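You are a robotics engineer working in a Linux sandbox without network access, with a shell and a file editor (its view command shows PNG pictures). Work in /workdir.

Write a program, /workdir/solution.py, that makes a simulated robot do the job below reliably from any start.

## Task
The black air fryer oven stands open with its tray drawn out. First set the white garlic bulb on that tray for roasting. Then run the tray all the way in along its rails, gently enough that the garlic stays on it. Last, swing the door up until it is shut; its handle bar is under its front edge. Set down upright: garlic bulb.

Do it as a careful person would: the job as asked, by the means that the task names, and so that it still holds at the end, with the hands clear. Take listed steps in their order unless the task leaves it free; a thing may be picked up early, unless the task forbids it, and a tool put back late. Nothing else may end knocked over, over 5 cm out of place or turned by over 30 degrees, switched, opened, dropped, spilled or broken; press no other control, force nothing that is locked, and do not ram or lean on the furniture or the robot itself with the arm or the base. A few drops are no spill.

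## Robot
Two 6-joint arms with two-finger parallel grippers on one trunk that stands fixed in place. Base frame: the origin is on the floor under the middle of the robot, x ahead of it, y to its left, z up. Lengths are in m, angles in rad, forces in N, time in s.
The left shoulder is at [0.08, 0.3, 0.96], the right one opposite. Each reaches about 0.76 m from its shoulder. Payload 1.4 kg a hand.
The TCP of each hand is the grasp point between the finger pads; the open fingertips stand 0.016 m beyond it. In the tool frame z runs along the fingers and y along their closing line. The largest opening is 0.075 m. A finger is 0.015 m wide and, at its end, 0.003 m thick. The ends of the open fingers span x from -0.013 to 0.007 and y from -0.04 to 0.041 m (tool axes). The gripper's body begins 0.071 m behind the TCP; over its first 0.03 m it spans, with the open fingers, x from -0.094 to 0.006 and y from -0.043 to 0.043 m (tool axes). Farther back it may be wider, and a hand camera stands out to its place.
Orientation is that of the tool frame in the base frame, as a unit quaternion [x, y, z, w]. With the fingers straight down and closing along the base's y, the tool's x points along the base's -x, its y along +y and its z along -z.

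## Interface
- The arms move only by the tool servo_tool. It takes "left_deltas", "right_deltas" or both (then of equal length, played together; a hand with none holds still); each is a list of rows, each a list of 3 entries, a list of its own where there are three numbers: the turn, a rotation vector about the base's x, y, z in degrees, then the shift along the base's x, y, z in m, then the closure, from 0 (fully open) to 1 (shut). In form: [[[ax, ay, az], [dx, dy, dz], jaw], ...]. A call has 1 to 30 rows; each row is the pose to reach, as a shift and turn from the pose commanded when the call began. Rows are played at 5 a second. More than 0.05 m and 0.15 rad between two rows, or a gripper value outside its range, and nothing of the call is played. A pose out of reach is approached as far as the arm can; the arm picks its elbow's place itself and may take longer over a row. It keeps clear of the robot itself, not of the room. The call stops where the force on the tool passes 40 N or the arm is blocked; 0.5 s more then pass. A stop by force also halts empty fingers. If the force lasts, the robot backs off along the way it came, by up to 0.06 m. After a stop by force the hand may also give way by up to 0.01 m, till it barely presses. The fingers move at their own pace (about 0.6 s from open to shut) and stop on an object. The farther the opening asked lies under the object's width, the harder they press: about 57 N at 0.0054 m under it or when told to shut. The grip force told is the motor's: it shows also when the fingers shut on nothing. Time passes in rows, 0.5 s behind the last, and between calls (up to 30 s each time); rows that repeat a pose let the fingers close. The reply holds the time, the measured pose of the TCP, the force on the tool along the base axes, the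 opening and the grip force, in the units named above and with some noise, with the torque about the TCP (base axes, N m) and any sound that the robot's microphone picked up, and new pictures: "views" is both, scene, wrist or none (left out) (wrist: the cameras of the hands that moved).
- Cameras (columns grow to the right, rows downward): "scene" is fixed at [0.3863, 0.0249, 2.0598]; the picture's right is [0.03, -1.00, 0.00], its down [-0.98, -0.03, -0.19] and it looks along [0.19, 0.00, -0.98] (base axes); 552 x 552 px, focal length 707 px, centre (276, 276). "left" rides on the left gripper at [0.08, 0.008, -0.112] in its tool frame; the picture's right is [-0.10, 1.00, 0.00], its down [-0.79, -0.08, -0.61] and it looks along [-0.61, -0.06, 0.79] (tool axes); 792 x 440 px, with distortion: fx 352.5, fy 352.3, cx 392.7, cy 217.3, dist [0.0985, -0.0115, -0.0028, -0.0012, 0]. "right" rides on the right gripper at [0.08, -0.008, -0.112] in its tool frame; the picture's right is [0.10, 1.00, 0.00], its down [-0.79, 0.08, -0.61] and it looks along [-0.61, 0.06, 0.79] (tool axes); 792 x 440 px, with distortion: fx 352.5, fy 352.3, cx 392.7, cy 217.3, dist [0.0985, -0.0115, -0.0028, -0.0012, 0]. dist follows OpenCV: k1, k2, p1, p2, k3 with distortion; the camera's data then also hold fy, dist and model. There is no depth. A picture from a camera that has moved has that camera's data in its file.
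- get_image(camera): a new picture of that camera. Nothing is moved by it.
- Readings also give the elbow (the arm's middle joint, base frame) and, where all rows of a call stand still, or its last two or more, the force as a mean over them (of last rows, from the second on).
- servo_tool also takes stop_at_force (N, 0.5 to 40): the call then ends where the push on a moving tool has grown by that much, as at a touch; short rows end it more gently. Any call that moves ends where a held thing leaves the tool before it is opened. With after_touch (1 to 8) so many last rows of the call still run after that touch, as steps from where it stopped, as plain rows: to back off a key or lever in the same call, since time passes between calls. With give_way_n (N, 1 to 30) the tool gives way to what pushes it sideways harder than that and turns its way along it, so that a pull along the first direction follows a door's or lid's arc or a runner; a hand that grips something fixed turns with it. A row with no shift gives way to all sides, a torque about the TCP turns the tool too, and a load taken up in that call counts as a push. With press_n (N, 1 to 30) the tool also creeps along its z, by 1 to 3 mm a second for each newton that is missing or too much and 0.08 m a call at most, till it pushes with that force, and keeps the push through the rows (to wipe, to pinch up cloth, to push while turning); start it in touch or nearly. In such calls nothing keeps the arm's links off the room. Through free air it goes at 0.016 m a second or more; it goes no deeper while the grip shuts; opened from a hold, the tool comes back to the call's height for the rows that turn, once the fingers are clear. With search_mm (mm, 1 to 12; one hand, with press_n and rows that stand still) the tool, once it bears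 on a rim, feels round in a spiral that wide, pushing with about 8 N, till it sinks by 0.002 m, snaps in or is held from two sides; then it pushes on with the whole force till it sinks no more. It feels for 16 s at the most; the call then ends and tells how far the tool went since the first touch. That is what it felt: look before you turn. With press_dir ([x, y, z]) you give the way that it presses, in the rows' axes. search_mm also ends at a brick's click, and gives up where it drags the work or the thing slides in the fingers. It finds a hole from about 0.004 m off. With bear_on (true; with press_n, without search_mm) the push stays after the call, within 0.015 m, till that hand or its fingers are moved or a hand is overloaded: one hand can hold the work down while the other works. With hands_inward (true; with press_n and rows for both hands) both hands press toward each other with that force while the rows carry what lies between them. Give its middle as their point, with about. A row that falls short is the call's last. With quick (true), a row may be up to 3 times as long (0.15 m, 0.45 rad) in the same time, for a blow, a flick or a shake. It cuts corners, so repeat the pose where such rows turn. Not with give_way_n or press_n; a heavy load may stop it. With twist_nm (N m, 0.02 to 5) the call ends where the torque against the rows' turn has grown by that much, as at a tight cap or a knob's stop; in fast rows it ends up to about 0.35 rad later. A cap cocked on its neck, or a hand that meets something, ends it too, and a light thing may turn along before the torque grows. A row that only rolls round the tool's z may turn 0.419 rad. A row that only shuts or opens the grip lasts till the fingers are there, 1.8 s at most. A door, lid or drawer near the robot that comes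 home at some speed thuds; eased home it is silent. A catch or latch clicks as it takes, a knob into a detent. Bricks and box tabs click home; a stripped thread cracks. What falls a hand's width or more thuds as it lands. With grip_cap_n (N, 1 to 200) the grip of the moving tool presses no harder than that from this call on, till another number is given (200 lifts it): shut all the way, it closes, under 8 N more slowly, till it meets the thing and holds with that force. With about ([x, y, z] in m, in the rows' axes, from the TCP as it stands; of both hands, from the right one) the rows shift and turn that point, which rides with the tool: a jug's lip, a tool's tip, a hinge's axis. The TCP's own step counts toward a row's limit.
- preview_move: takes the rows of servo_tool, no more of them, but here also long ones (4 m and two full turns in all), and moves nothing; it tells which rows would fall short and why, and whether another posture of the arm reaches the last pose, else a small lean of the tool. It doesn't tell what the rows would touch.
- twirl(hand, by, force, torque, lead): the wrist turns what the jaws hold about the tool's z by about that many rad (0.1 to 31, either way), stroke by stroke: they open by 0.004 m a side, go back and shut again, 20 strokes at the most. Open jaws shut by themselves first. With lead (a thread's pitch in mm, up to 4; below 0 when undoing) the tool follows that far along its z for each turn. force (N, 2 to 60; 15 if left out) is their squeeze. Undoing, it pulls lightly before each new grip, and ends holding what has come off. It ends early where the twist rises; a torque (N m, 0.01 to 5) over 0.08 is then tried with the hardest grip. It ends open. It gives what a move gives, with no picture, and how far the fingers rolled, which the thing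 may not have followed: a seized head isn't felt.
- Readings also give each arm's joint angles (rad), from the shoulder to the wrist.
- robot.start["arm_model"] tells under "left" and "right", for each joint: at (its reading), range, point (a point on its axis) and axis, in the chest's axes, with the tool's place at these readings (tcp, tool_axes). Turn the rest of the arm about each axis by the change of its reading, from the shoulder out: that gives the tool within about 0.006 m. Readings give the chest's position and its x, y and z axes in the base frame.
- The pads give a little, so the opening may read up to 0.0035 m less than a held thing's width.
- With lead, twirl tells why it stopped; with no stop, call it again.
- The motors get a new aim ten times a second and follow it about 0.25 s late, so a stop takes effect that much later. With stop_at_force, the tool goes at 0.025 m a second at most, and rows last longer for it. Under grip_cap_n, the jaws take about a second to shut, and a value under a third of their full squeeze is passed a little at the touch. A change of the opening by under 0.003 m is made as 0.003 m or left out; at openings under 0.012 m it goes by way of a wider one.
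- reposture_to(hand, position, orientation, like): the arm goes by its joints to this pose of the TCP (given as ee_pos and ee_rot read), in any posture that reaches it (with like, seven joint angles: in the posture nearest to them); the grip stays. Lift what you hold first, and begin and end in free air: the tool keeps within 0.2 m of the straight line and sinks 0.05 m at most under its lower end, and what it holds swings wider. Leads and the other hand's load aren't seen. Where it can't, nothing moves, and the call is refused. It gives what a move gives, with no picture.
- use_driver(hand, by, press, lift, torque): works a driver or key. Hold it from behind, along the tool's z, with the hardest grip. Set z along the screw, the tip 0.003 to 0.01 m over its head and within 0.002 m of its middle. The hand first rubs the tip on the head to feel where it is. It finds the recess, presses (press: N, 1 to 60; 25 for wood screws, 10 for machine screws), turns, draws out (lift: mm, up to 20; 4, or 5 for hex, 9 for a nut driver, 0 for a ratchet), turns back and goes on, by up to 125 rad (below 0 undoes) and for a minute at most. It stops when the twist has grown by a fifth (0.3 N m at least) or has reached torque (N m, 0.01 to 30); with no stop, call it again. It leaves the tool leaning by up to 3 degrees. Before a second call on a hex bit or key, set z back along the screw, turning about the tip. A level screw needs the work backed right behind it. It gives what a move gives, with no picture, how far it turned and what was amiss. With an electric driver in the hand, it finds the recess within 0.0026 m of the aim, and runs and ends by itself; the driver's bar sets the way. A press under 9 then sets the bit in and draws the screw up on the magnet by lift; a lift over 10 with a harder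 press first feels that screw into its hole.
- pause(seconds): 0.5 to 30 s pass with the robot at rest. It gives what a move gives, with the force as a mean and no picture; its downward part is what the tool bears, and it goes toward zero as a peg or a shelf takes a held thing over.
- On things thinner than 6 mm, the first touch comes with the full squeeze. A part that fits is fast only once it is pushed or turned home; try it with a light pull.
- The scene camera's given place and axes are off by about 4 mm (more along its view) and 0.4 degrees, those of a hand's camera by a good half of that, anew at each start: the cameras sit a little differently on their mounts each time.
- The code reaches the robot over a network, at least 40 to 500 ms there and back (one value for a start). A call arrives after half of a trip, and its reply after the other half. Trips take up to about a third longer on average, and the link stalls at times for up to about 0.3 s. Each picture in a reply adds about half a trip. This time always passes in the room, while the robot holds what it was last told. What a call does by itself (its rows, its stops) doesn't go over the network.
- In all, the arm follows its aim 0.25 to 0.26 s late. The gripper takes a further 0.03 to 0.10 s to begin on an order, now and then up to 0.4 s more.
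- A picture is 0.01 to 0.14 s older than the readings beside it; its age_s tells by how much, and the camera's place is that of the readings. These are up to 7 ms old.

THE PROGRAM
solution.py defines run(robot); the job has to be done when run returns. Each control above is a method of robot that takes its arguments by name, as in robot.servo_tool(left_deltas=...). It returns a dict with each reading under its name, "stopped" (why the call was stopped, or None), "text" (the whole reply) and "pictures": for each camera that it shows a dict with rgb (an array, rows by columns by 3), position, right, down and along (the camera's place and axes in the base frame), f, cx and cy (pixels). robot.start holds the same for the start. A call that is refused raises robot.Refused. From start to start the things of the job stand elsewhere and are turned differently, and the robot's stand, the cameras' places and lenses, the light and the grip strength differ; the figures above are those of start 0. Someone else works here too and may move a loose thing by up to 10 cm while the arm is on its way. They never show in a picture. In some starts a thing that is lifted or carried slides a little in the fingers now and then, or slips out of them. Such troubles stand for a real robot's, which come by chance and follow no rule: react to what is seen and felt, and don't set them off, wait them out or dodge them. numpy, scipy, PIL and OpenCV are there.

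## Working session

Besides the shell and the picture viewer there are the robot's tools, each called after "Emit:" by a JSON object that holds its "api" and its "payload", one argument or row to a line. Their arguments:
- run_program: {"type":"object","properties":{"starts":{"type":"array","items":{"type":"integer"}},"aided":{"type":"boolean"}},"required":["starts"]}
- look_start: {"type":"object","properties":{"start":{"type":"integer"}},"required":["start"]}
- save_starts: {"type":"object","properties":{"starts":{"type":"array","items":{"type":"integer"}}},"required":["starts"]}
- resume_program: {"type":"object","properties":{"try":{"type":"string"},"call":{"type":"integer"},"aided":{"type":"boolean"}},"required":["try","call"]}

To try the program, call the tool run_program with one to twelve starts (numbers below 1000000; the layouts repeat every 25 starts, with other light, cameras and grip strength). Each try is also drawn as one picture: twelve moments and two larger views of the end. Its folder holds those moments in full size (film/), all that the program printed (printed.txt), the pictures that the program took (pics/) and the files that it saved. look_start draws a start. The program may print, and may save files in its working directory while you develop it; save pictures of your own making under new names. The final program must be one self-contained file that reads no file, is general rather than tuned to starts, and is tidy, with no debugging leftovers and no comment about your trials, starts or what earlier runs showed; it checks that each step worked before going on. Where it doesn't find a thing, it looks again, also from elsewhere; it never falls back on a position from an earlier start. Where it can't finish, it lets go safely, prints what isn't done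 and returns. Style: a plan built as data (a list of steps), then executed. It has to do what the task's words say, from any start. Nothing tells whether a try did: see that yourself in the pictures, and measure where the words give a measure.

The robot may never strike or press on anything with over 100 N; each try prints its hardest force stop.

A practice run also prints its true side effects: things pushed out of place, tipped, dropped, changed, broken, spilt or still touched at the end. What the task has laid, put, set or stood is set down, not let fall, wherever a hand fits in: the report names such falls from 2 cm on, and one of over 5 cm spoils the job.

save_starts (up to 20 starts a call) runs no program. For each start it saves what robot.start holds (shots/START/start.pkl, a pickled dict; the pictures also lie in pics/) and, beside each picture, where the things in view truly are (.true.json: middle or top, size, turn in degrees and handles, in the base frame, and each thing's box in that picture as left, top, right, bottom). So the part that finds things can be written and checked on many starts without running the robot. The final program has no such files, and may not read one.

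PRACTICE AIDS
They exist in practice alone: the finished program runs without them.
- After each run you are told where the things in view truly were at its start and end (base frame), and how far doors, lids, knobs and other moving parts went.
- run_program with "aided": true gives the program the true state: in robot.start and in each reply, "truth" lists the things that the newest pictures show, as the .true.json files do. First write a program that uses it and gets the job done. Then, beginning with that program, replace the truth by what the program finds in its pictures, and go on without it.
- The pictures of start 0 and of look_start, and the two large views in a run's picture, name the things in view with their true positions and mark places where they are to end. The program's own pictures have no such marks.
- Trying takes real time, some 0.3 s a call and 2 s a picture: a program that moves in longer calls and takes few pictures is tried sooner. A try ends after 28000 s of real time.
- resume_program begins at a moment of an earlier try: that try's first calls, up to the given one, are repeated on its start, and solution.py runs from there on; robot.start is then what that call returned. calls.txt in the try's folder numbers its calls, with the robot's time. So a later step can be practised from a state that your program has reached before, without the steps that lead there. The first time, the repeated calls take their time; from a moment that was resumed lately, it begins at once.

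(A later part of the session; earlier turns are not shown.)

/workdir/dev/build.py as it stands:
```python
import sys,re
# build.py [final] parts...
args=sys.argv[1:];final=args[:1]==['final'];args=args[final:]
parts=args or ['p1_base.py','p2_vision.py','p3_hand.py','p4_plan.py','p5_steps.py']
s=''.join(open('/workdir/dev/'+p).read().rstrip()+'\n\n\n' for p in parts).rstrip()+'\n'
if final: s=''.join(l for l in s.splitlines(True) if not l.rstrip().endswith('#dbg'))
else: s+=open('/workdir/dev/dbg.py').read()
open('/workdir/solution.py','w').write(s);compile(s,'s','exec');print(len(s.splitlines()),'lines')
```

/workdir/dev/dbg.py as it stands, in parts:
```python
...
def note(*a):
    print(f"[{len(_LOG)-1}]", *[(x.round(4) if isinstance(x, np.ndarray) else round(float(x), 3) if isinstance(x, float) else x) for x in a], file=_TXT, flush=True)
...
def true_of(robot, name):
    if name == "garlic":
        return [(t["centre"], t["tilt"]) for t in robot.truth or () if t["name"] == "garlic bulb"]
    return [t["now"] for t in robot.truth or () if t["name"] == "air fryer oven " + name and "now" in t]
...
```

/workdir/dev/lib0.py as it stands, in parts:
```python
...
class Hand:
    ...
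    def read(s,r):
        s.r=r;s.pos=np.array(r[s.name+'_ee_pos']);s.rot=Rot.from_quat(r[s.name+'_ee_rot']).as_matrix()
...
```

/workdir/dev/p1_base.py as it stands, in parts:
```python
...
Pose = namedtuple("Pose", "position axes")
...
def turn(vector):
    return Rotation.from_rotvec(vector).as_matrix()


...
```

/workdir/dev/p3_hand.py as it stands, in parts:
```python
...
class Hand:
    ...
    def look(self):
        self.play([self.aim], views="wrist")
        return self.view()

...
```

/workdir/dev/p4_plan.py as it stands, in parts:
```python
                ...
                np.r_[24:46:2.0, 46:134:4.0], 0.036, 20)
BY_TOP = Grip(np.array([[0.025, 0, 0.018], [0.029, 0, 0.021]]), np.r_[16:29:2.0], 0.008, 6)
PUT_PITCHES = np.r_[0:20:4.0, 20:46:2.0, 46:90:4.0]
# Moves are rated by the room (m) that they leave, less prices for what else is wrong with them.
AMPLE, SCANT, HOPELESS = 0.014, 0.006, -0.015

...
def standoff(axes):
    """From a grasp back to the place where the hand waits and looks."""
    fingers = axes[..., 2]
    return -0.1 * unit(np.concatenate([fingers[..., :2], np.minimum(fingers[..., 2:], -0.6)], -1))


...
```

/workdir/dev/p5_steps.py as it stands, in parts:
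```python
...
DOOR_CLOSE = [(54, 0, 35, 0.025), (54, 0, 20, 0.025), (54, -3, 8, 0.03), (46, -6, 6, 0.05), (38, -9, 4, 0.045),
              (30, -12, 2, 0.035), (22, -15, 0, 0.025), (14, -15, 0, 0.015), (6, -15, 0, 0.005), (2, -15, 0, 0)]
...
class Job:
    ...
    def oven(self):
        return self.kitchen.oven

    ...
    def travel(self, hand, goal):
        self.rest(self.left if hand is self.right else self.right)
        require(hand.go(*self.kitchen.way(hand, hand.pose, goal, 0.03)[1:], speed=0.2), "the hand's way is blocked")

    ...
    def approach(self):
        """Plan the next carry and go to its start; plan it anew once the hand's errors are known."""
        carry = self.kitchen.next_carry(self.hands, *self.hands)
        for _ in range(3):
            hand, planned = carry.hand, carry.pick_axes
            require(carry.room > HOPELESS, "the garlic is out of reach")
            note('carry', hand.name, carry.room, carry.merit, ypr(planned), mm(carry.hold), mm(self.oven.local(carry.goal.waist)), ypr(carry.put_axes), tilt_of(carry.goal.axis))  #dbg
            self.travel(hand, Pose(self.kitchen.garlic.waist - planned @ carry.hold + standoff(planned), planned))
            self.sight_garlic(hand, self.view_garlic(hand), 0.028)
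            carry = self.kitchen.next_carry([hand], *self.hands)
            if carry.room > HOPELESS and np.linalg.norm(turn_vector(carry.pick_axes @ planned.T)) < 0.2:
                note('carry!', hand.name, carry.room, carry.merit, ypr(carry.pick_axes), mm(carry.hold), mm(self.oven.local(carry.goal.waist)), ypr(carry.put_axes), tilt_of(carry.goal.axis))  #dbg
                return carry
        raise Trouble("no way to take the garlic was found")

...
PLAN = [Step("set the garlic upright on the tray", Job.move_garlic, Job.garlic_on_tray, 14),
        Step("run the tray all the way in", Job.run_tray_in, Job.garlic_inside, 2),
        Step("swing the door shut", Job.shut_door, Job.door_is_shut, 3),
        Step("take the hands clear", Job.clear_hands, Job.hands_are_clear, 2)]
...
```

```bash
cd /workdir/runs; cat 020_start44/notes.txt | grep -v "rough\|leaned\|lies\|push\| in \|swing\|sight\|down" | head -60 | cut -c1-200
```

```text
[0] resumed ['stopped', 'text', 'time', 'left_ee_pos', 'left_ee_rot', 'left_wrist_force', 'left_moment', 'left_gripper_width', 'left_grip_force', 'left_joint angles', 'left_elbow', 'right_ee_pos', 'ri
    c1 r t22.6 n1 d[0. 0. 0.] j0.00 -> [ 339.7 -261.3 1044.7] F[2.0, 2.4, 2.7] w0.0749 g0.1  
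[1] survey (array([765.5, 155.6, 914. ]), np.float64(-0.5)) [ 794.7 -174.8  935. ] 0.702 [([0.802, -0.162, 0.943], 0)]
[1] carry right -0.006 -0.068 [-6.3 18.   0. ] [29.  0. 21.] [ -16.3 -317.6   22.1] [-6.6 24.   0. ] 6.0
    c2 r t27.4 n12 d[359.8  96.6 -22.4] j0.00 -> [ 695.8 -167.1 1025.4] F[-11.6, -3.4, -1.9] w0.0749 g0.1  
    c3 r t28.6 n1 d[0. 0. 0.] j0.00 -> [ 695.8 -167.1 1025.6] F[-7.8, -3.1, -1.8] w0.0749 g0.0  
[3] pick right tilt [-0.   2.9  0.8] miss [ 4.3 19.9  3.5] off [  1.6 -19.   -7. ] 0.522 [-5.4 20.9  0.1] [([0.802, -0.162, 0.943], 0)]
[3] carry! right -0.007 -0.075 [-6.3 18.   0. ] [29.  0. 21.] [ -11.  -355.5   22.1] [26.2 24.   0. ] 6.0
    c4 r t31.5 n6 d[ 46.9  13.  -16.1] j0.00 -> [ 741.3 -154.9 1008.7] F[-14.3, -4.0, -2.8] w0.0749 g0.0  
    c5 r t32.5 n1 d[0. 0. 0.] j0.00 -> [ 741.3 -154.9 1008.9] F[-8.1, -2.8, -1.2] w0.0749 g0.0  
[5] pick right tilt [-0.   2.9  0.8] miss [-1.3  1.4  0.6] off [  2.9 -20.4  -7.6] 0.505 [-6.5 18.1 -0.2] [([0.802, -0.162, 0.943], 0)]
    c6 r t34.6 n5 d[ 24.2  -3.  -21.3] j0.00 -> [ 767.5 -154.6  992.3] F[-11.5, -3.0, -0.7] w0.0749 g0.2  
    c7 r t35.8 n2 d[ 0.3 -2.6 -5.2] j0.00 -> [ 767.7 -157.   988.3] F[3.7, 1.3, 0.2] w0.0749 g0.0  
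    c8 r t37.2 n2 d[ 1.2 -0.8 -2.6] j0.00 -> [ 768.4 -156.9  988.3] F[13.1, 4.8, 5.1] w0.0749 g0.0  
    c9 r t38.4 n2 d[ 0.6 -0.8 -2.5] j0.00 -> [ 767.8 -157.1  987.6] F[-10.8, -3.0, 2.6] w0.0749 g0.0  
[9] grasp [27.   3.8 38.3]
    c10 r t44.0 n1 d[-0. -0.  0.] j1.00 -> [ 768.3 -156.5  988.3] F[-2.9, -0.1, 1.7] w0.0 g10.0  
[10] gripped [27.9  0.  38.1] 0.0
    c11 r t45.2 n1 d[0. 0. 0.] j0.67 -> [ 768.3 -156.5  988.3] F[-2.5, 0.5, 2.9] w0.025 g0.0  
    c12 r t46.4 n1 d[0. 0. 0.] j0.33 -> [ 768.3 -156.5  988.3] F[-2.5, -0.7, 2.5] w0.0499 g0.1  
    c13 r t47.6 n1 d[0. 0. 0.] j0.00 -> [ 768.3 -156.5  988.3] F[-2.4, 0.3, 3.5] w0.0749 g0.2  
    c14 r t49.6 n6 d[-63.4   8.1  50.9] j0.00 -> [ 708.2 -154.  1010.5] F[13.0, 4.7, 1.3] w0.0749 g0.0  
[14] TROUBLE the fingers have no good hold of the garlic
    c15 r t52.8 n12 d[-374.9 -109.5   16.6] j0.00 -> [ 334.5 -258.6 1041.2] F[3.0, 1.1, 3.9] w0.0749 g0.1  
    c16 r t53.8 n1 d[0. 0. 0.] j0.00 -> [ 334.5 -258.7 1041. ] F[1.6, 1.3, 1.2] w0.0749 g0.1  
[16] survey (array([765.5, 155.6, 914. ]), np.float64(-0.5)) [ 794.3 -174.7  935. ] 0.701 [([0.802, -0.162, 0.943], 0)]
    c17 r t57.6 n12 d[317.6 141.1 -34. ] j0.00 -> [ 648.2 -120.4 1010.7] F[-5.6, -3.1, 0.3] w0.0749 g0.0  
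    c18 r t58.7 n1 d[0. 0. 0.] j0.00 -> [ 648.1 -120.4 1011. ] F[-7.8, -3.8, -2.1] w0.0749 g0.1  
    c19 r t62.6 n12 d[ 29.3 -92.4  -0.9] j0.00 -> [ 677.3 -212.8 1008.9] F[8.7, 1.8, 4.6] w0.0749 g0.1  
    c20 r t63.5 n1 d[0. 0. 0.] j0.00 -> [ 677.1 -212.7 1008.1] F[1.6, -0.6, 1.7] w0.0749 g0.0  
[20] inspect right [-14, 25] 0.0 0.0 0.631 [([0.802, -0.162, 0.943], 0)]
[20] carry right -0.006 -0.074 [25.7 18.   0. ] [29.  0. 21.] [ -16.5 -343.3   22.1] [36.3 24.  -0. ] 6.0
    c21 r t76.1 n12 d[28.3 16.4 28.7] j0.00 -> [ 707.1 -196.1 1023.3] F[7.7, 0.6, 1.4] w0.0749 g0.1  
    c22 r t77.1 n1 d[0. 0. 0.] j0.00 -> [ 707.  -196.1 1023.2] F[7.3, 1.6, 0.2] w0.0749 g0.2  
[22] pick right tilt [0.7 3.3 0.9] miss [ 7.  -1.6 -1. ] off [ -3.3 -20.1  -6.9] 0.493 [26.1 19.9 -0.8] [([0.802, -0.162, 0.943], 0)]
[22] carry! right -0.008 -0.081 [25.7 18.   0. ] [29.  0. 21.] [ -11.4 -355.4   22.1] [26.3 24.   0. ] 6.0
    c23 r t80.0 n6 d[ 46.4  15.  -14.4] j0.00 -> [ 751.8 -183.4 1026. ] F[-8.0, -1.3, -1.1] w0.0749 g0.0  
    c24 r t81.4 n2 d[  5.    2.9 -12.5] j0.00 -> [ 757.4 -179.4 1013.3] F[-17.0, -1.9, -2.4] w0.0749 g0.0  
    c25 r t82.4 n1 d[0. 0. 0.] j0.00 -> [ 757.4 -179.6 1013.6] F[-10.1, -1.0, -2.7] w0.0749 g0.0  
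[25] pick right tilt [0.7 3.3 0.9] miss [-1.6  3.6 -0.1] off [ -1.7 -23.7  -6.9] 0.436 [25.5 17.8 -0.1] [([0.802, -0.162, 0.943], 0)]
    c26 r t84.7 n5 d[ 15.8  15.2 -26.4] j0.00 -> [ 773.  -165.1  987.4] F[-12.9, -2.0, -0.7] w0.0749 g0.1  
    c27 r t86.2 n2 d[ 1.1  1.9 -3. ] j0.00 -> [ 774.1 -164.6  987.3] F[-16.7, -2.1, -0.7] w0.0749 g0.2  
    c28 r t87.4 n2 d[ 0.2  1.4 -2.8] j0.00 -> [ 775.1 -163.9  988.1] F[-9.5, -1.7, 0.9] w0.0749 g0.0  
    c29 r t88.6 n2 d[-0.4  0.9 -3.2] j0.00 -> [ 775.  -164.1  988. ] F[-11.1, -2.7, 2.6] w0.0749 g0.0  
[29] grasp [28.6 -2.6 39.1]
    c30 r t94.2 n1 d[-0. -0.  0.] j1.00 -> [ 775.5 -164.2  988.3] F[-9.6, -2.1, 0.8] w0.0 g0.0  
[30] gripped [29.  -0.  38.8] 0.0
    c31 r t96.7 n1 d[0. 0. 0.] j0.67 -> [ 776.2 -166.6  989.7] F[0.5, -0.3, 0.9] w0.025 g0.1  
    c32 r t97.8 n1 d[0. 0. 0.] j0.33 -> [ 776.1 -166.4  989.6] F[-4.0, -1.8, -1.2] w0.0499 g0.1  
    c33 r t99.1 n1 d[0. 0. 0.] j0.00 -> [ 776.2 -166.6  989.8] F[1.0, 0.2, -0.3] w0.0749 g0.0  
    c34 r t101.1 n6 d[-55.3 -34.1  53.2] j0.00 -> [ 718.4 -190.5 1012.8] F[11.4, 1.0, 0.9] w0.0749 g0.0  
[34] TROUBLE the fingers have no good hold of the garlic
    c35 r t104.3 n12 d[-382.4  -66.9   15.1] j0.00 -> [ 340.4 -259.  1042.2] F[-0.6, -0.5, -0.6] w0.0749 g0.1  
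    c36 r t105.3 n1 d[0. 0. 0.] j0.00 -> [ 340.3 -259.1 1042.2] F[2.3, 0.4, 1.2] w0.0749 g0.1  
[36] survey (array([765.5, 155.6, 914. ]), np.float64(-0.5)) [ 794.2 -174.8  935. ] 0.699 [([0.802, -0.162, 0.943], 0)]
    c37 r t109.0 n12 d[317.4 141.2 -33.5] j0.00 -> [ 653.5 -119.  1008.9] F[-12.7, -6.9, -5.0] w0.0749 g0.1  
    c38 r t110.0 n1 d[0. 0. 0.] j0.00 -> [ 653.6 -118.9 1009.9] F[-7.6, -4.3, -1.7] w0.0749 g0.0  
    c39 r t113.8 n12 d[  10.6 -100.1   -1.8] j0.00 -> [ 665.  -219.2  993.5] F[-3.0, -0.1, -2.5] w0.0749 g0.1  
    c40 r t114.8 n1 d[0. 0. 0.] j0.00 -> [ 665.  -219.4  993.8] F[0.7, 0.3, -0.3] w0.0749 g0.0  
[40] inspect right [-14, 25] 0.0 0.0 0.618 [([0.802, -0.162, 0.943], 0)]
```

```bash
cd /workdir/runs; cat 020_start44/notes.txt | grep -v '^    c' | grep -v "lies\|push\| in \|swing\|sight\|down" | sed -n 28,75p | cut -c1-200; ls 020_start44/*.jpg | sed -n 14,30p
```

```text
[38] rough [-4.4 -1.1 -1.1] 0.598
[38] leaned [0.7 3.1 0.9]
[40] rough [ 7.7 -4.9 -1.7] 0.601
[40] leaned [0.2 2.6 0.3]
[40] inspect right [-14, 25] 0.0 0.0 0.618 [([0.802, -0.162, 0.943], 0)]
[40] carry right -0.008 -0.08 [25.7 18.  -0. ] [29.  0. 21.] [ -11.6 -355.5   22.1] [26.3 24.  -0. ] 6.0
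[42] rough [24.8  8.9 -0.4] 0.393
[42] leaned [1.3 3.  0.3]
[42] pick right tilt [0.6 3.3 0.5] miss [22.   8.7 -2.7] off [-23.4 -32.7  -4.4] 0.403 [24.8 19.4 -1.2] [([0.802, -0.162, 0.943], 0)]
[42] carry right -0.014 -0.121 [ 9.7 16.   0. ] [29.  0. 21.] [ -16.7 -343.5   22.1] [27.3 22.  -0. ] 6.0
[44] rough [46.7  0.9 -4.8] 0.253
[44] leaned [0.6 3.3 0.5]
[44] pick right tilt [0.1 3.  0.7] miss [26.5 -2.4 -1.2] off [-50.6 -29.   -2.9] 0.25 [ 9.7 16.  -0.9] [([0.802, -0.162, 0.943], 0)]
[44] TROUBLE the garlic is not where it was
[46] survey (array([765.5, 155.6, 914. ]), np.float64(-0.5)) [ 794.4 -174.9  935. ] 0.701 [([0.802, -0.162, 0.943], 0)]
[48] rough [-26.7 -11.3   3.7] 0.603
[48] leaned [-0.1  3.8  0.7]
[50] rough [-19.8 -12.4   0.7] 0.6
[50] leaned [0.3 3.3 0.8]
[50] inspect right [-6, 25] 0.0 0.0 0.632 [([0.802, -0.162, 0.943], 0)]
[50] carry right -0.014 -0.124 [ 9.7 16.   0. ] [29.  0. 21.] [ -16.4 -343.5   22.1] [27.3 22.   0. ] 6.0
[52] rough [33.8 -3.  -0.5] 0.317
[52] leaned [1.2 3.3 0.2]
[52] pick right tilt [0.  3.  0.7] miss [14.4 -4.3  1. ] off [-38.5 -27.1  -5.2] 0.32 [ 9.7 17.  -1.8] [([0.802, -0.162, 0.943], 0)]
[52] TROUBLE the garlic is not where it was
[54] survey (array([765.5, 155.6, 914. ]), np.float64(-0.5)) [ 794.5 -174.7  935. ] 0.707 [([0.802, -0.162, 0.943], 0)]
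[56] rough [-23.2 -11.6   3.2] 0.61
[56] leaned [-0.1  3.7  0.7]
[58] rough [-20.3 -13.4   0.8] 0.588
[58] leaned [0.3 3.3 0.8]
[58] inspect right [-6, 25] 0.0 0.0 0.63 [([0.802, -0.162, 0.943], 0)]
[58] carry right -0.014 -0.126 [ 9.7 16.   0. ] [29.  0. 21.] [ -16.2 -343.4   22.1] [27.3 22.   0. ] 6.0
[60] rough [-22.1 -13.    3.6] 0.339
[60] leaned [1.1 4.  0.2]
[60] pick right tilt [0.  3.2 0.6] miss [-13.3  -9.9   3.2] off [-10.5 -21.5  -7.6] 0.352 [ 9.6 17.1 -1.8] [([0.802, -0.162, 0.943], 0)]
[60] carry! right -0.011 -0.093 [ 1.7 18.   0. ] [29.  0. 21.] [ -18.1 -330.4   21.8] [-7.6 22.  -0. ] 4.0
[63] pick right tilt [0.  3.2 0.6] miss [-11.5  -1.3  -0.3] off [  1.  -20.2  -7.3] 0.437 [ 1.6 17.7 -0.1] [([0.802, -0.162, 0.943], 0)]
[67] grasp [29.4 -1.7 33.7]
[68] gripped [31.2  0.  31.6] 0.0
[72] TROUBLE the fingers have no good hold of the garlic
[74] survey (array([765.5, 155.6, 914. ]), np.float64(-0.5)) [ 794.3 -174.8  935. ] 0.699 [([0.802, -0.162, 0.943], 0)]
[76] rough [-1.  -1.1 -0. ] 0.594
[76] leaned [0.  3.2 0.6]
[78] rough [ 6.1 -2.8 -3.5] 0.591
[78] leaned [0.2 2.3 0.5]
[78] inspect right [-14, 25] 0.0 0.0 0.624 [([0.802, -0.162, 0.943], 0)]
[78] carry right -0.006 -0.068 [ 1.7 18.   0. ] [29.  0. 21.] [ -18.3 -330.5   22.1] [-7.6 24.   0. ] 6.0
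[80] rough [-1.3 -2.9  1.7] 0.523
020_start44/ov_042_pick.jpg
020_start44/ov_044_pick.jpg
020_start44/ov_046_survey.jpg
020_start44/ov_050_lie0.jpg
020_start44/ov_050_lie1.jpg
020_start44/ov_050_lie2.jpg
020_start44/ov_052_pick.jpg
020_start44/ov_054_survey.jpg
020_start44/ov_058_lie0.jpg
020_start44/ov_058_lie1.jpg
020_start44/ov_058_lie2.jpg
020_start44/ov_060_pick.jpg
020_start44/ov_063_pick.jpg
020_start44/ov_074_survey.jpg
020_start44/ov_078_lie0.jpg
020_start44/ov_078_lie1.jpg
020_start44/ov_078_lie2.jpg
```

View /workdir/runs/020_start44/ov_042_pick.jpg

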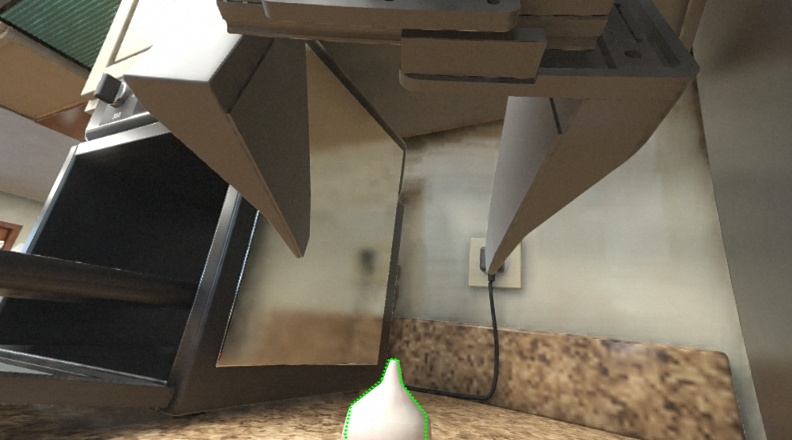

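```bash
cd /workdir/dev; python3 - <<'E'
s=open('p4_plan.py').read()
s=s.replace("np.r_[16:29:2.0], 0.008, 6)","np.r_[20:29:2.0], 0.008, 6)")
s=s.replace("AMPLE, SCANT, HOPELESS = 0.014, 0.006, -0.015","AMPLE, SCANT, BARE, HOPELESS = 0.014, 0.006, -0.004, -0.015")
open('p4_plan.py','w').write(s)
s=open('p5_steps.py').read()
s=s.replace('''            self.travel(hand, Pose(self.kitchen.garlic.waist - planned @ carry.hold + standoff(planned), planned))
''','''            position = self.kitchen.garlic.waist - planned @ carry.hold + standoff(planned)
            self.travel(hand, Pose(position, planned @ turn(0.15 * Y) if carry.grip is BY_TOP else planned))
''')
s=s.replace("if carry.room > HOPELESS and np.linalg","if carry.room > BARE and np.linalg")
open('p5_steps.py','w').write(s)
E
cat > e7.py <<'E'
# experiment: the first scene pictures are useless; the door's closing fails once; the tray is pushed only part way at first
_overviews = Job.overviews
_count = [0]
def overviews(self):
    _count[0] += 1
    views = _overviews(self)
    if _count[0] in (1, 2):
        next(views)
    yield from views
Job.overviews = overviews
_CLOSE = list(DOOR_CLOSE)
_shut = Job.shut_door
def shut_door(self):
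    DOOR_CLOSE[:] = _CLOSE if hasattr(self, 'again') else _CLOSE[:6]
    self.again = True
    try:
        _shut(self)
    finally:
        self.left.look(); note('AFTER DOOR', true_of(self.robot, 'door'))
PLAN[2] = PLAN[2]._replace(action=shut_door)
_tray = Job.run_tray_in
def run_tray_in(self):
    global TRAY_TRAVEL
    if hasattr(self, 'again2'):
        return _tray(self)
    self.again2 = True
    TRAY_TRAVEL = 0.07
    try:
        _tray(self)
    finally:
        TRAY_TRAVEL = 0.17
        self.left.look(); note('AFTER TRAY', self.oven.tray_in, true_of(self.robot, 'tray'))
PLAN[1] = PLAN[1]._replace(action=run_tray_in)
E
python3 build.py p1_base.py p2_vision.py p3_hand.py p4_plan.py p5_steps.py e7.py
```

```text
1325 lines
```

Emit:
{"api": "run_program", "payload": {
  "starts": [2,13,19],
  "aided": true
}}

```text
start 2: the program ran to its end; ended at 155 s after 82 calls; force stops 0; side effects: none; picture: runs/021_start2/film.png
truly, at the start (base frame, m): garlic bulb middle [0.594, -0.178, 0.943], turned 79.0 degrees; air fryer oven tray top [0.745, 0.12, 0.993], turned -90.0 degrees; air fryer oven tray middle [0.745, 0.12, 0.993], slid to 0.17 (shut 0.0, open 0.17); air fryer oven door middle [0.642, 0.12, 0.948], turned to 81.8 degrees (shut 0.0, open 88.0); fruit tartlet middle [0.53, 0.35, 0.933]; snack tray middle [0.585, 0.38, 0.925], turned -176.0 degrees; fruit tartlet middle [0.6, 0.38, 0.933]; fruit tartlet middle [0.63, 0.301, 0.932]; hulled strawberry middle [0.74, -0.33, 0.932], turned -180.0 degrees; can drawer middle [0.744, -0.16, 0.746], slid to 0.0 (shut 0.0, open 0.432)
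truly, at the end (base frame, m): garlic bulb middle [0.689, 0.107, 1.023], turned 84.0 degrees; air fryer oven tray top [0.746, 0.12, 0.993], turned -90.0 degrees; air fryer oven tray middle [0.746, 0.12, 0.993], slid to 0.1691 (shut 0.0, open 0.17); air fryer oven door middle [0.642, 0.12, 0.948], turned to 81.8 degrees (shut 0.0, open 88.0); fruit tartlet middle [0.53, 0.35, 0.933]; snack tray middle [0.585, 0.38, 0.925], turned -176.0 degrees; fruit tartlet middle [0.6, 0.38, 0.933]; fruit tartlet middle [0.63, 0.301, 0.932]; hulled strawberry middle [0.74, -0.33, 0.932], turned -180.0 degrees
truly, parts that move: air fryer oven tray slides from 0 (shut) to 170 (open) mm: 170 at the start, 169.1 to 170 on the way, 169.1 at the end; air fryer oven door turns from 0 (shut) to 88 (open) degrees: 81.8 at the start, 81.8 to 81.8 on the way, 81.8 at the end; can drawer slides from 0 (shut) to 432 (open) mm: 0 at the start, 0 to 0 on the way, 0 at the end; air fryer oven dial turns from 0 (shut) to 270 (open) degrees: 0 at the start, 0 to 0 on the way, 0 at the end; utensil top drawer slides from 0 (shut) to 432 (open) mm: 0 at the start, 0 to 0 on the way, 0 at the end
Trying to set the garlic upright on the tray: the garlic slipped from the fingers.
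Trying to run the tray all the way in: the oven's edges are not where they should be.
Trying to run the tray all the way in: the oven's edges are not where they should be.
Not done: run the tray all the way in; swing the door shut

start 13: the program ran to its end; ended at 460 s after 220 calls; force stops 0; side effects: none; picture: runs/021_start13/film.png
truly, at the start (base frame, m): garlic bulb middle [0.528, -0.202, 0.943], turned 167.0 degrees; air fryer oven tray top [0.695, 0.02, 0.993], turned -90.0 degrees; air fryer oven tray middle [0.695, 0.02, 0.993], slid to 0.17 (shut 0.0, open 0.17); air fryer oven door middle [0.592, 0.02, 0.948], turned to 81.8 degrees (shut 0.0, open 88.0); fruit tartlet middle [0.48, 0.25, 0.933]; fruit tartlet middle [0.5, 0.35, 0.933]; snack tray middle [0.535, 0.28, 0.925], turned -176.0 degrees; hulled strawberry middle [0.496, -0.43, 0.932], turned -180.0 degrees; fruit tartlet middle [0.55, 0.28, 0.933]; fruit tartlet middle [0.58, 0.36, 0.933]; fruit tartlet middle [0.58, 0.201, 0.932]; can drawer middle [0.694, -0.26, 0.746], slid to 0.0 (shut 0.0, open 0.432); utensil top drawer middle [0.694, 0.277, 0.743], slid to 0.0 (shut 0.0, open 0.432)
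truly, at the end (base frame, m): air fryer oven door middle [0.719, 0.02, 1.066], turned to 0.0 degrees (shut 0.0, open 88.0); fruit tartlet middle [0.48, 0.25, 0.933]; fruit tartlet middle [0.5, 0.35, 0.933]; snack tray middle [0.535, 0.28, 0.925], turned -176.0 degrees; fruit tartlet middle [0.55, 0.28, 0.933]; fruit tartlet middle [0.58, 0.36, 0.933]; hulled strawberry middle [0.496, -0.43, 0.932], turned -180.0 degrees; fruit tartlet middle [0.58, 0.2, 0.933]; utensil top drawer middle [0.694, 0.277, 0.743], slid to 0.0 (shut 0.0, open 0.432)
truly, parts that move: air fryer oven tray slides from 0 (shut) to 170 (open) mm: 170 at the start, -0 to 170 on the way, 0.2 at the end; air fryer oven door turns from 0 (shut) to 88 (open) degrees: 81.8 at the start, -0 to 81.9 on the way, 0 at the end; can drawer slides from 0 (shut) to 432 (open) mm: 0 at the start, 0 to 0 on the way, 0 at the end; utensil top drawer slides from 0 (shut) to 432 (open) mm: 0 at the start, 0 to 0 on the way, 0 at the end; air fryer oven dial turns from 0 (shut) to 270 (open) degrees: 0 at the start, 0 to 0 on the way, 0 at the end
Trying to set the garlic upright on the tray: the garlic is not where it was.
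Trying to set the garlic upright on the tray: the garlic is not where it was.
Trying to set the garlic upright on the tray: the garlic is not where it was.
Trying to set the garlic upright on the tray: the garlic is not where it was.
Trying to set the garlic upright on the tray: the garlic is not where it was.
Trying to run the tray all the way in: the tray did not reach its stop.
Trying to swing the door shut: the door did not swing shut.
Done.

start 19: the program ran to its end; ended at 482 s after 207 calls; force stops 0; side effects: none; picture: runs/021_start19/film.png
truly, at the start (base frame, m): garlic bulb middle [0.745, -0.131, 0.943], turned -63.0 degrees; air fryer oven tray top [0.745, 0.17, 0.993], turned -90.0 degrees; air fryer oven tray middle [0.745, 0.17, 0.993], slid to 0.17 (shut 0.0, open 0.17); air fryer oven door middle [0.642, 0.17, 0.948], turned to 81.8 degrees (shut 0.0, open 88.0); fruit tartlet middle [0.53, 0.4, 0.933]; hulled strawberry middle [0.625, -0.198, 0.932], turned -180.0 degrees; snack tray middle [0.585, 0.43, 0.925], turned -176.0 degrees; fruit tartlet middle [0.55, 0.5, 0.933]; fruit tartlet middle [0.6, 0.43, 0.933]; fruit tartlet middle [0.63, 0.351, 0.932]; fruit tartlet middle [0.63, 0.51, 0.933]; can drawer middle [0.744, -0.11, 0.746], slid to 0.0 (shut 0.0, open 0.432)
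truly, at the end (base frame, m): garlic bulb middle [0.737, -0.044, 0.943], turned -47.0 degrees; air fryer oven tray top [0.745, 0.17, 0.993], turned -90.0 degrees; air fryer oven tray middle [0.745, 0.17, 0.993], slid to 0.17 (shut 0.0, open 0.17); air fryer oven door middle [0.642, 0.17, 0.948], turned to 82.0 degrees (shut 0.0, open 88.0); fruit tartlet middle [0.529, 0.401, 0.933]; hulled strawberry middle [0.625, -0.198, 0.932], turned -180.0 degrees; snack tray middle [0.584, 0.43, 0.925], turned -176.0 degrees; fruit tartlet middle [0.63, 0.351, 0.932]; fruit tartlet middle [0.599, 0.43, 0.933]; fruit tartlet middle [0.549, 0.5, 0.933]; fruit tartlet middle [0.629, 0.51, 0.933]
truly, parts that move: air fryer oven tray slides from 0 (shut) to 170 (open) mm: 170 at the start, 170 to 170 on the way, 170 at the end; air fryer oven door turns from 0 (shut) to 88 (open) degrees: 81.8 at the start, 81.8 to 82 on the way, 82 at the end; can drawer slides from 0 (shut) to 432 (open) mm: 0 at the start, 0 to 0 on the way, 0 at the end; air fryer oven dial turns from 0 (shut) to 270 (open) degrees: 0 at the start, 0 to 0 on the way, 0 at the end
Trying to set the garlic upright on the tray: the fingers have no good hold of the garlic.
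Trying to set the garlic upright on the tray: the fingers have no good hold of the garlic.
Trying to set the garlic upright on the tray: the garlic is not where it was.
Trying to set the garlic upright on the tray: the fingers have no good hold of the garlic.
Trying to set the garlic upright on the tray: the fingers have no good hold of the garlic.
Trying to set the garlic upright on the tray: the fingers have no good hold of the garlic.
Trying to set the garlic upright on the tray: the fingers have no good hold of the garlic.
Trying to set the garlic upright on the tray: the fingers have no good hold of the garlic.
Trying to set the garlic upright on the tray: the fingers have no good hold of the garlic.
Trying to set the garlic upright on the tray: the fingers have no good hold of the garlic.
Trying to set the garlic upright on the tray: the fingers have no good hold of the garlic.
Trying to set the garlic upright on the tray: the fingers have no good hold of the garlic.
Trying to set the garlic upright on the tray: the fingers have no good hold of the garlic.
Trying to set the garlic upright on the tray: the fingers have no good hold of the garlic.
Not done: set the garlic upright on the tray; run the tray all the way in; swing the door shut
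```

```bash
cd /workdir/runs; for s in 2 13 19; do echo == $s; cat 021_start$s/notes.txt | grep -v '^    c' | grep  "survey\|AFTER\|TROUBLE\|sight\|swing\|door\|bar" | head -32 | cut -c1-190; done; ls 021_start2/*survey*
```

```text
== 2
[6] survey (array([777.9,  75.8, 914. ]), np.float64(-0.5)) [ 600.3 -181.3  935. ] 0.685 [([0.594, -0.178, 0.943], 0)]
[31] survey (array([777.9,  75.8, 914. ]), np.float64(-0.5)) [ 550.7 -175.   935. ] 0.695 [([0.543, -0.171, 0.943], 0)]
[44] TROUBLE the garlic slipped from the fingers
[46] survey (array([777.9,  75.8, 914. ]), np.float64(-0.5)) [ 536.2 -159.6  935. ] 0.726 [([0.541, -0.174, 0.943], 0)]
[72] survey (array([777.9,  75.8, 914. ]), np.float64(-0.5)) [ 685.9  121.7 1014. ] 0.734 [([0.689, 0.107, 1.023], 0)]
[78] sight tilt [ 1.1 -0.   1.5] off [13.5 -1.2 -7.3] shift [-21.   13.5  -2.2] 0.325
[79] AFTER TRAY 0.0 [0.1691]
[79] TROUBLE the oven's edges are not where they should be
[81] sight tilt [1.1 0.1 1.5] off [-31.7 -18.5  -2.8] shift [24.4 30.9 -6.9] 0.349
[81] TROUBLE the oven's edges are not where they should be
== 13
[6] survey (array([693.2,  -1.5, 914. ]), np.float64(-1.0)) [ 523.6 -190.5  935. ] 0.665 [([0.528, -0.202, 0.943], 0)]
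[13] TROUBLE the garlic is not where it was
[18] survey (array([693.2,  -1.5, 914. ]), np.float64(-1.0)) [ 524.7 -180.9  935. ] 0.67 [([0.528, -0.202, 0.943], 0)]
[46] survey (array([693.2,  -1.5, 914. ]), np.float64(-1.0)) [ 458.5 -273.7  935. ] 0.7 [([0.461, -0.271, 0.943], 0)]
[67] survey (array([693.2,  -1.5, 914. ]), np.float64(-1.0)) [ 634.2  -55.9 1014. ] 0.574 [([0.637, -0.053, 1.023], 0)]
[71] TROUBLE the garlic is not where it was
[73] survey (array([693.2,  -1.5, 914. ]), np.float64(-1.0)) [ 634.2  -55.8 1014. ] 0.576 [([0.637, -0.053, 1.023], 0)]
[83] TROUBLE the garlic is not where it was
[85] survey (array([693.2,  -1.5, 914. ]), np.float64(-1.0)) [ 634.2  -55.9 1014. ] 0.577 [([0.637, -0.053, 1.023], 0)]
[89] TROUBLE the garlic is not where it was
[91] survey (array([693.2,  -1.5, 914. ]), np.float64(-1.0)) [ 634.1  -55.8 1014. ] 0.578 [([0.637, -0.053, 1.023], 0)]
[95] TROUBLE the garlic is not where it was
[97] survey (array([693.2,  -1.5, 914. ]), np.float64(-1.0)) [ 634.2  -55.9 1014. ] 0.577 [([0.637, -0.053, 1.023], 0)]
[120] survey (array([693.2,  -1.5, 914. ]), np.float64(-1.0)) [ 641.6   -6.2 1014. ] 0.673 [([0.644, -0.003, 1.023], 0)]
[126] sight tilt [-5.5  0.2 -0.7] off [-23.6  -3.4   1.9] shift [23.4 14.1  0.9] 0.553
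[129] sight tilt [-4.7 -1.7 -1.7] off [-26.1  -3.1   1.5] shift [-2.  -3.2  2. ] 0.76
[149] AFTER TRAY 0.07 [0.0936]
[149] TROUBLE the tray did not reach its stop
[151] sight tilt [-5.6 -0.3 -0.9] off [-37.9  -7.1   3.2] shift [15.6  6.6 -2.2] 0.591
[170] sight tilt [-5.4 -0.9 -1.1] off [-38.9  -4.4   5.1] shift [-0.8 -3.1 -1.2] 0.594
[182] bar 6.7 0.014 [-245.9   -8.7   17.3]
[183] swing True 52.029 0.014 [23.2  2.9 33.7]
[185] swing True 30.465 0.015 [ 2.5 -1.7 35.9]
[186] swing True 80.694 0.014 [ 1.5  5.5 -5.2]
[192] AFTER DOOR [81.9]
[192] TROUBLE the door did not swing shut
[194] sight tilt [-5.4 -0.9 -1.4] off [-37.3  -3.2   3.6] shift [-1.7 -1.4  1.5] 0.579
[205] bar 6.4 0.014 [-245.7   -8.1   15.6]
[206] swing True 52.044 0.014 [22.7  1.8 34.1]
[208] swing True 2.33 0.014 [ 1.  -2.5  1.8]
[218] AFTER DOOR [0.0]
[219] door [ 0.8 -2.8  0. ] 0.714 [0.0]
== 19
[6] survey (array([935.6, 277. , 914. ]), np.float64(1.5)) [ 748.9 -126.8  935. ] 0.662 [([0.745, -0.131, 0.943], 0)]
[17] TROUBLE the fingers have no good hold of the garlic
[22] survey (array([935.6, 277. , 914. ]), np.float64(1.5)) [ 741.9 -119.7  935. ] 0.666 [([0.745, -0.123, 0.943], 0)]
[37] TROUBLE the fingers have no good hold of the garlic
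[39] survey (array([935.6, 277. , 914. ]), np.float64(1.5)) [ 734.9 -115.   935. ] 0.693 [([0.747, -0.117, 0.943], 0)]
[49] TROUBLE the garlic is not where it was
[51] survey (array([935.6, 277. , 914. ]), np.float64(1.5)) [721.3 -48.  935. ] 0.71 [([0.733, -0.05, 0.943], 0)]
[66] TROUBLE the fingers have no good hold of the garlic
[68] survey (array([935.6, 277. , 914. ]), np.float64(1.5)) [725.2 -41.7 935. ] 0.699 [([0.737, -0.044, 0.943], 0)]
[80] TROUBLE the fingers have no good hold of the garlic
[82] survey (array([935.6, 277. , 914. ]), np.float64(1.5)) [725.3 -41.7 935. ] 0.698 [([0.737, -0.044, 0.943], 0)]
[94] TROUBLE the fingers have no good hold of the garlic
[96] survey (array([935.6, 277. , 914. ]), np.float64(1.5)) [725.2 -41.7 935. ] 0.698 [([0.737, -0.044, 0.943], 0)]
[108] TROUBLE the fingers have no good hold of the garlic
[110] survey (array([935.6, 277. , 914. ]), np.float64(1.5)) [725.3 -41.7 935. ] 0.7 [([0.737, -0.044, 0.943], 0)]
[122] TROUBLE the fingers have no good hold of the garlic
[124] survey (array([935.6, 277. , 914. ]), np.float64(1.5)) [725.2 -41.8 935. ] 0.701 [([0.737, -0.044, 0.943], 0)]
[136] TROUBLE the fingers have no good hold of the garlic
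[138] survey (array([935.6, 277. , 914. ]), np.float64(1.5)) [725.2 -41.7 935. ] 0.699 [([0.737, -0.044, 0.943], 0)]
[150] TROUBLE the fingers have no good hold of the garlic
[152] survey (array([935.6, 277. , 914. ]), np.float64(1.5)) [725.3 -41.8 935. ] 0.698 [([0.737, -0.044, 0.943], 0)]
[164] TROUBLE the fingers have no good hold of the garlic
[166] survey (array([935.6, 277. , 914. ]), np.float64(1.5)) [725.2 -41.6 935. ] 0.699 [([0.737, -0.044, 0.943], 0)]
[178] TROUBLE the fingers have no good hold of the garlic
[180] survey (array([935.6, 277. , 914. ]), np.float64(1.5)) [725.2 -41.7 935. ] 0.697 [([0.737, -0.044, 0.943], 0)]
[192] TROUBLE the fingers have no good hold of the garlic
[194] survey (array([935.6, 277. , 914. ]), np.float64(1.5)) [725.2 -41.7 935. ] 0.697 [([0.737, -0.044, 0.943], 0)]
[206] TROUBLE the fingers have no good hold of the garlic
021_start2/ov_006_survey.jpg
021_start2/ov_031_survey.jpg
021_start2/ov_046_survey.jpg
021_start2/ov_072_survey.jpg
```

```bash
cd /workdir/runs; python3 -c "
import cv2,numpy as np
ims=[cv2.imread(f) for f in ['021_start2/ov_006_survey.jpg','021_start19/ov_006_survey.jpg']]
cv2.imwrite('/tmp/a.jpg',np.vstack(ims))"; grep "inspect\|lies" 021_start13/notes.txt | cut -c1-200; ls 021_start13/*lie*jpg | head -20
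```

```text
[22] lies [(0, 0, 0.525), (124, 40, 0.454), (124, 30, 0.452), (76, 10, 0.447), (0, 0, 0.525)]
[22] inspect right [6, 78] 0.0 0.0 0.525 [([0.528, -0.202, 0.943], 0)]
[50] lies [(0, 0, 0.573), (124, -70, 0.507), (124, -60, 0.504), (124, -10, 0.499), (0, 0, 0.573)]
[50] inspect right [-52, 51] 0.0 0.0 0.573 [([0.461, -0.271, 0.943], 0)]
[71] lies [(0, 0, 0.354), (124, -40, 0.311), (124, -20, 0.306), (124, -30, 0.302), (0, 0, 0.354)]
[71] inspect right [-9, 55] 0.0 0.0 0.354 [([0.637, -0.053, 1.023], 0)]
[77] lies [(0, 0, 0.5), (124, 20, 0.415), (124, 30, 0.414), (60, -170, 0.409), (0, 0, 0.5)]
[77] inspect right [-8, 63] 0.0 0.0 0.5 [([0.637, -0.053, 1.023], 0)]
[89] lies [(0, 0, 0.454), (124, 20, 0.409), (124, 30, 0.409), (60, -170, 0.395), (0, 0, 0.454)]
[89] inspect right [-9, 63] 0.0 0.0 0.454 [([0.637, -0.053, 1.023], 0)]
[95] lies [(60, -10, 0.432), (60, -20, 0.421), (60, 0, 0.418), (0, 0, 0.402), (0, 0, 0.402)]
[95] inspect right [-16, 63] 60.0 -10.0 0.432 [([0.637, -0.053, 1.023], 0)]
[101] lies [(0, 0, 0.487), (60, -10, 0.437), (60, -20, 0.437), (60, 0, 0.421), (0, 0, 0.487)]
[101] inspect right [-17, 63] 0.0 0.0 0.487 [([0.637, -0.053, 1.023], 0)]
[124] lies [(0, 0, 0.607), (60, 150, 0.467), (124, -30, 0.465), (124, -40, 0.456), (0, 0, 0.607)]
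[124] inspect left [-59, 4] 0.0 0.0 0.607 [([0.644, -0.003, 1.023], 0)]
021_start13/ov_022_lie0.jpg
021_start13/ov_022_lie1.jpg
021_start13/ov_022_lie2.jpg
021_start13/ov_050_lie0.jpg
021_start13/ov_050_lie1.jpg
021_start13/ov_050_lie2.jpg
021_start13/ov_071_lie0.jpg
021_start13/ov_071_lie1.jpg
021_start13/ov_071_lie2.jpg
021_start13/ov_077_lie0.jpg
021_start13/ov_077_lie1.jpg
021_start13/ov_077_lie2.jpg
021_start13/ov_089_lie0.jpg
021_start13/ov_089_lie1.jpg
021_start13/ov_089_lie2.jpg
021_start13/ov_095_lie0.jpg
021_start13/ov_095_lie1.jpg
021_start13/ov_095_lie2.jpg
021_start13/ov_101_lie0.jpg
021_start13/ov_101_lie1.jpg
```

View /tmp/a.jpg

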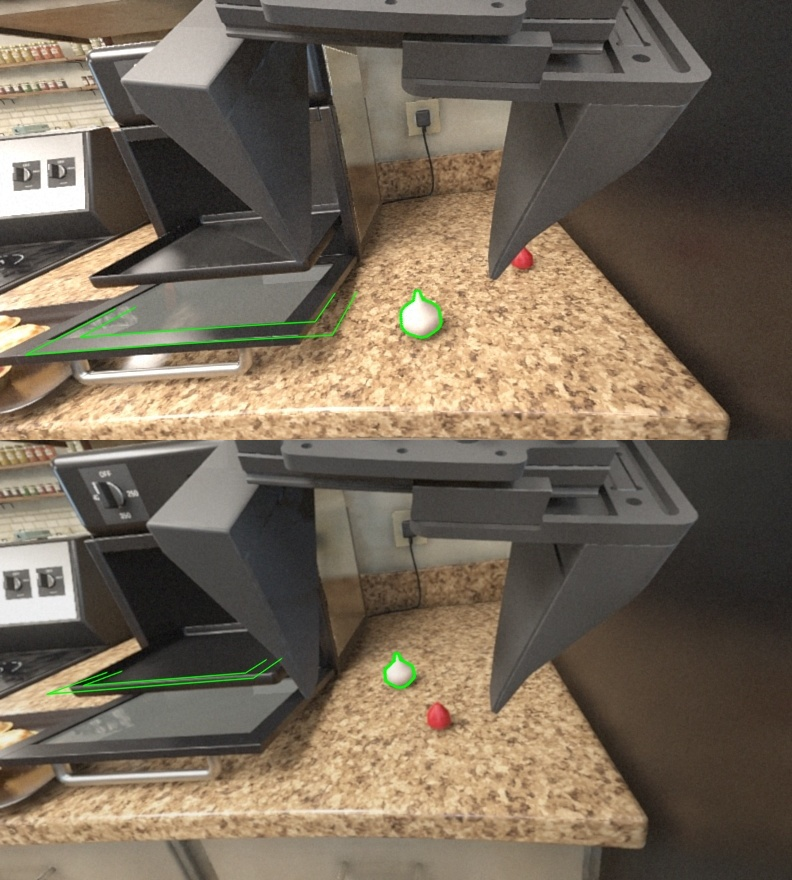

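```bash
cd /workdir/runs; python3 -c "
import cv2,numpy as np
rows=[]
for k in ('071','095'):
    ims=[cv2.imread(f'021_start13/ov_{k}_lie{i}.jpg') for i in range(3)]
    a=cv2.resize(ims[0][170:290,250:370],(440,440),interpolation=cv2.INTER_CUBIC)
    rows.append(np.hstack([a,ims[1][:,150:650],ims[2][:,150:650]]))
cv2.imwrite('/tmp/a.jpg',np.vstack(rows))"
```

```text
(no output)
```

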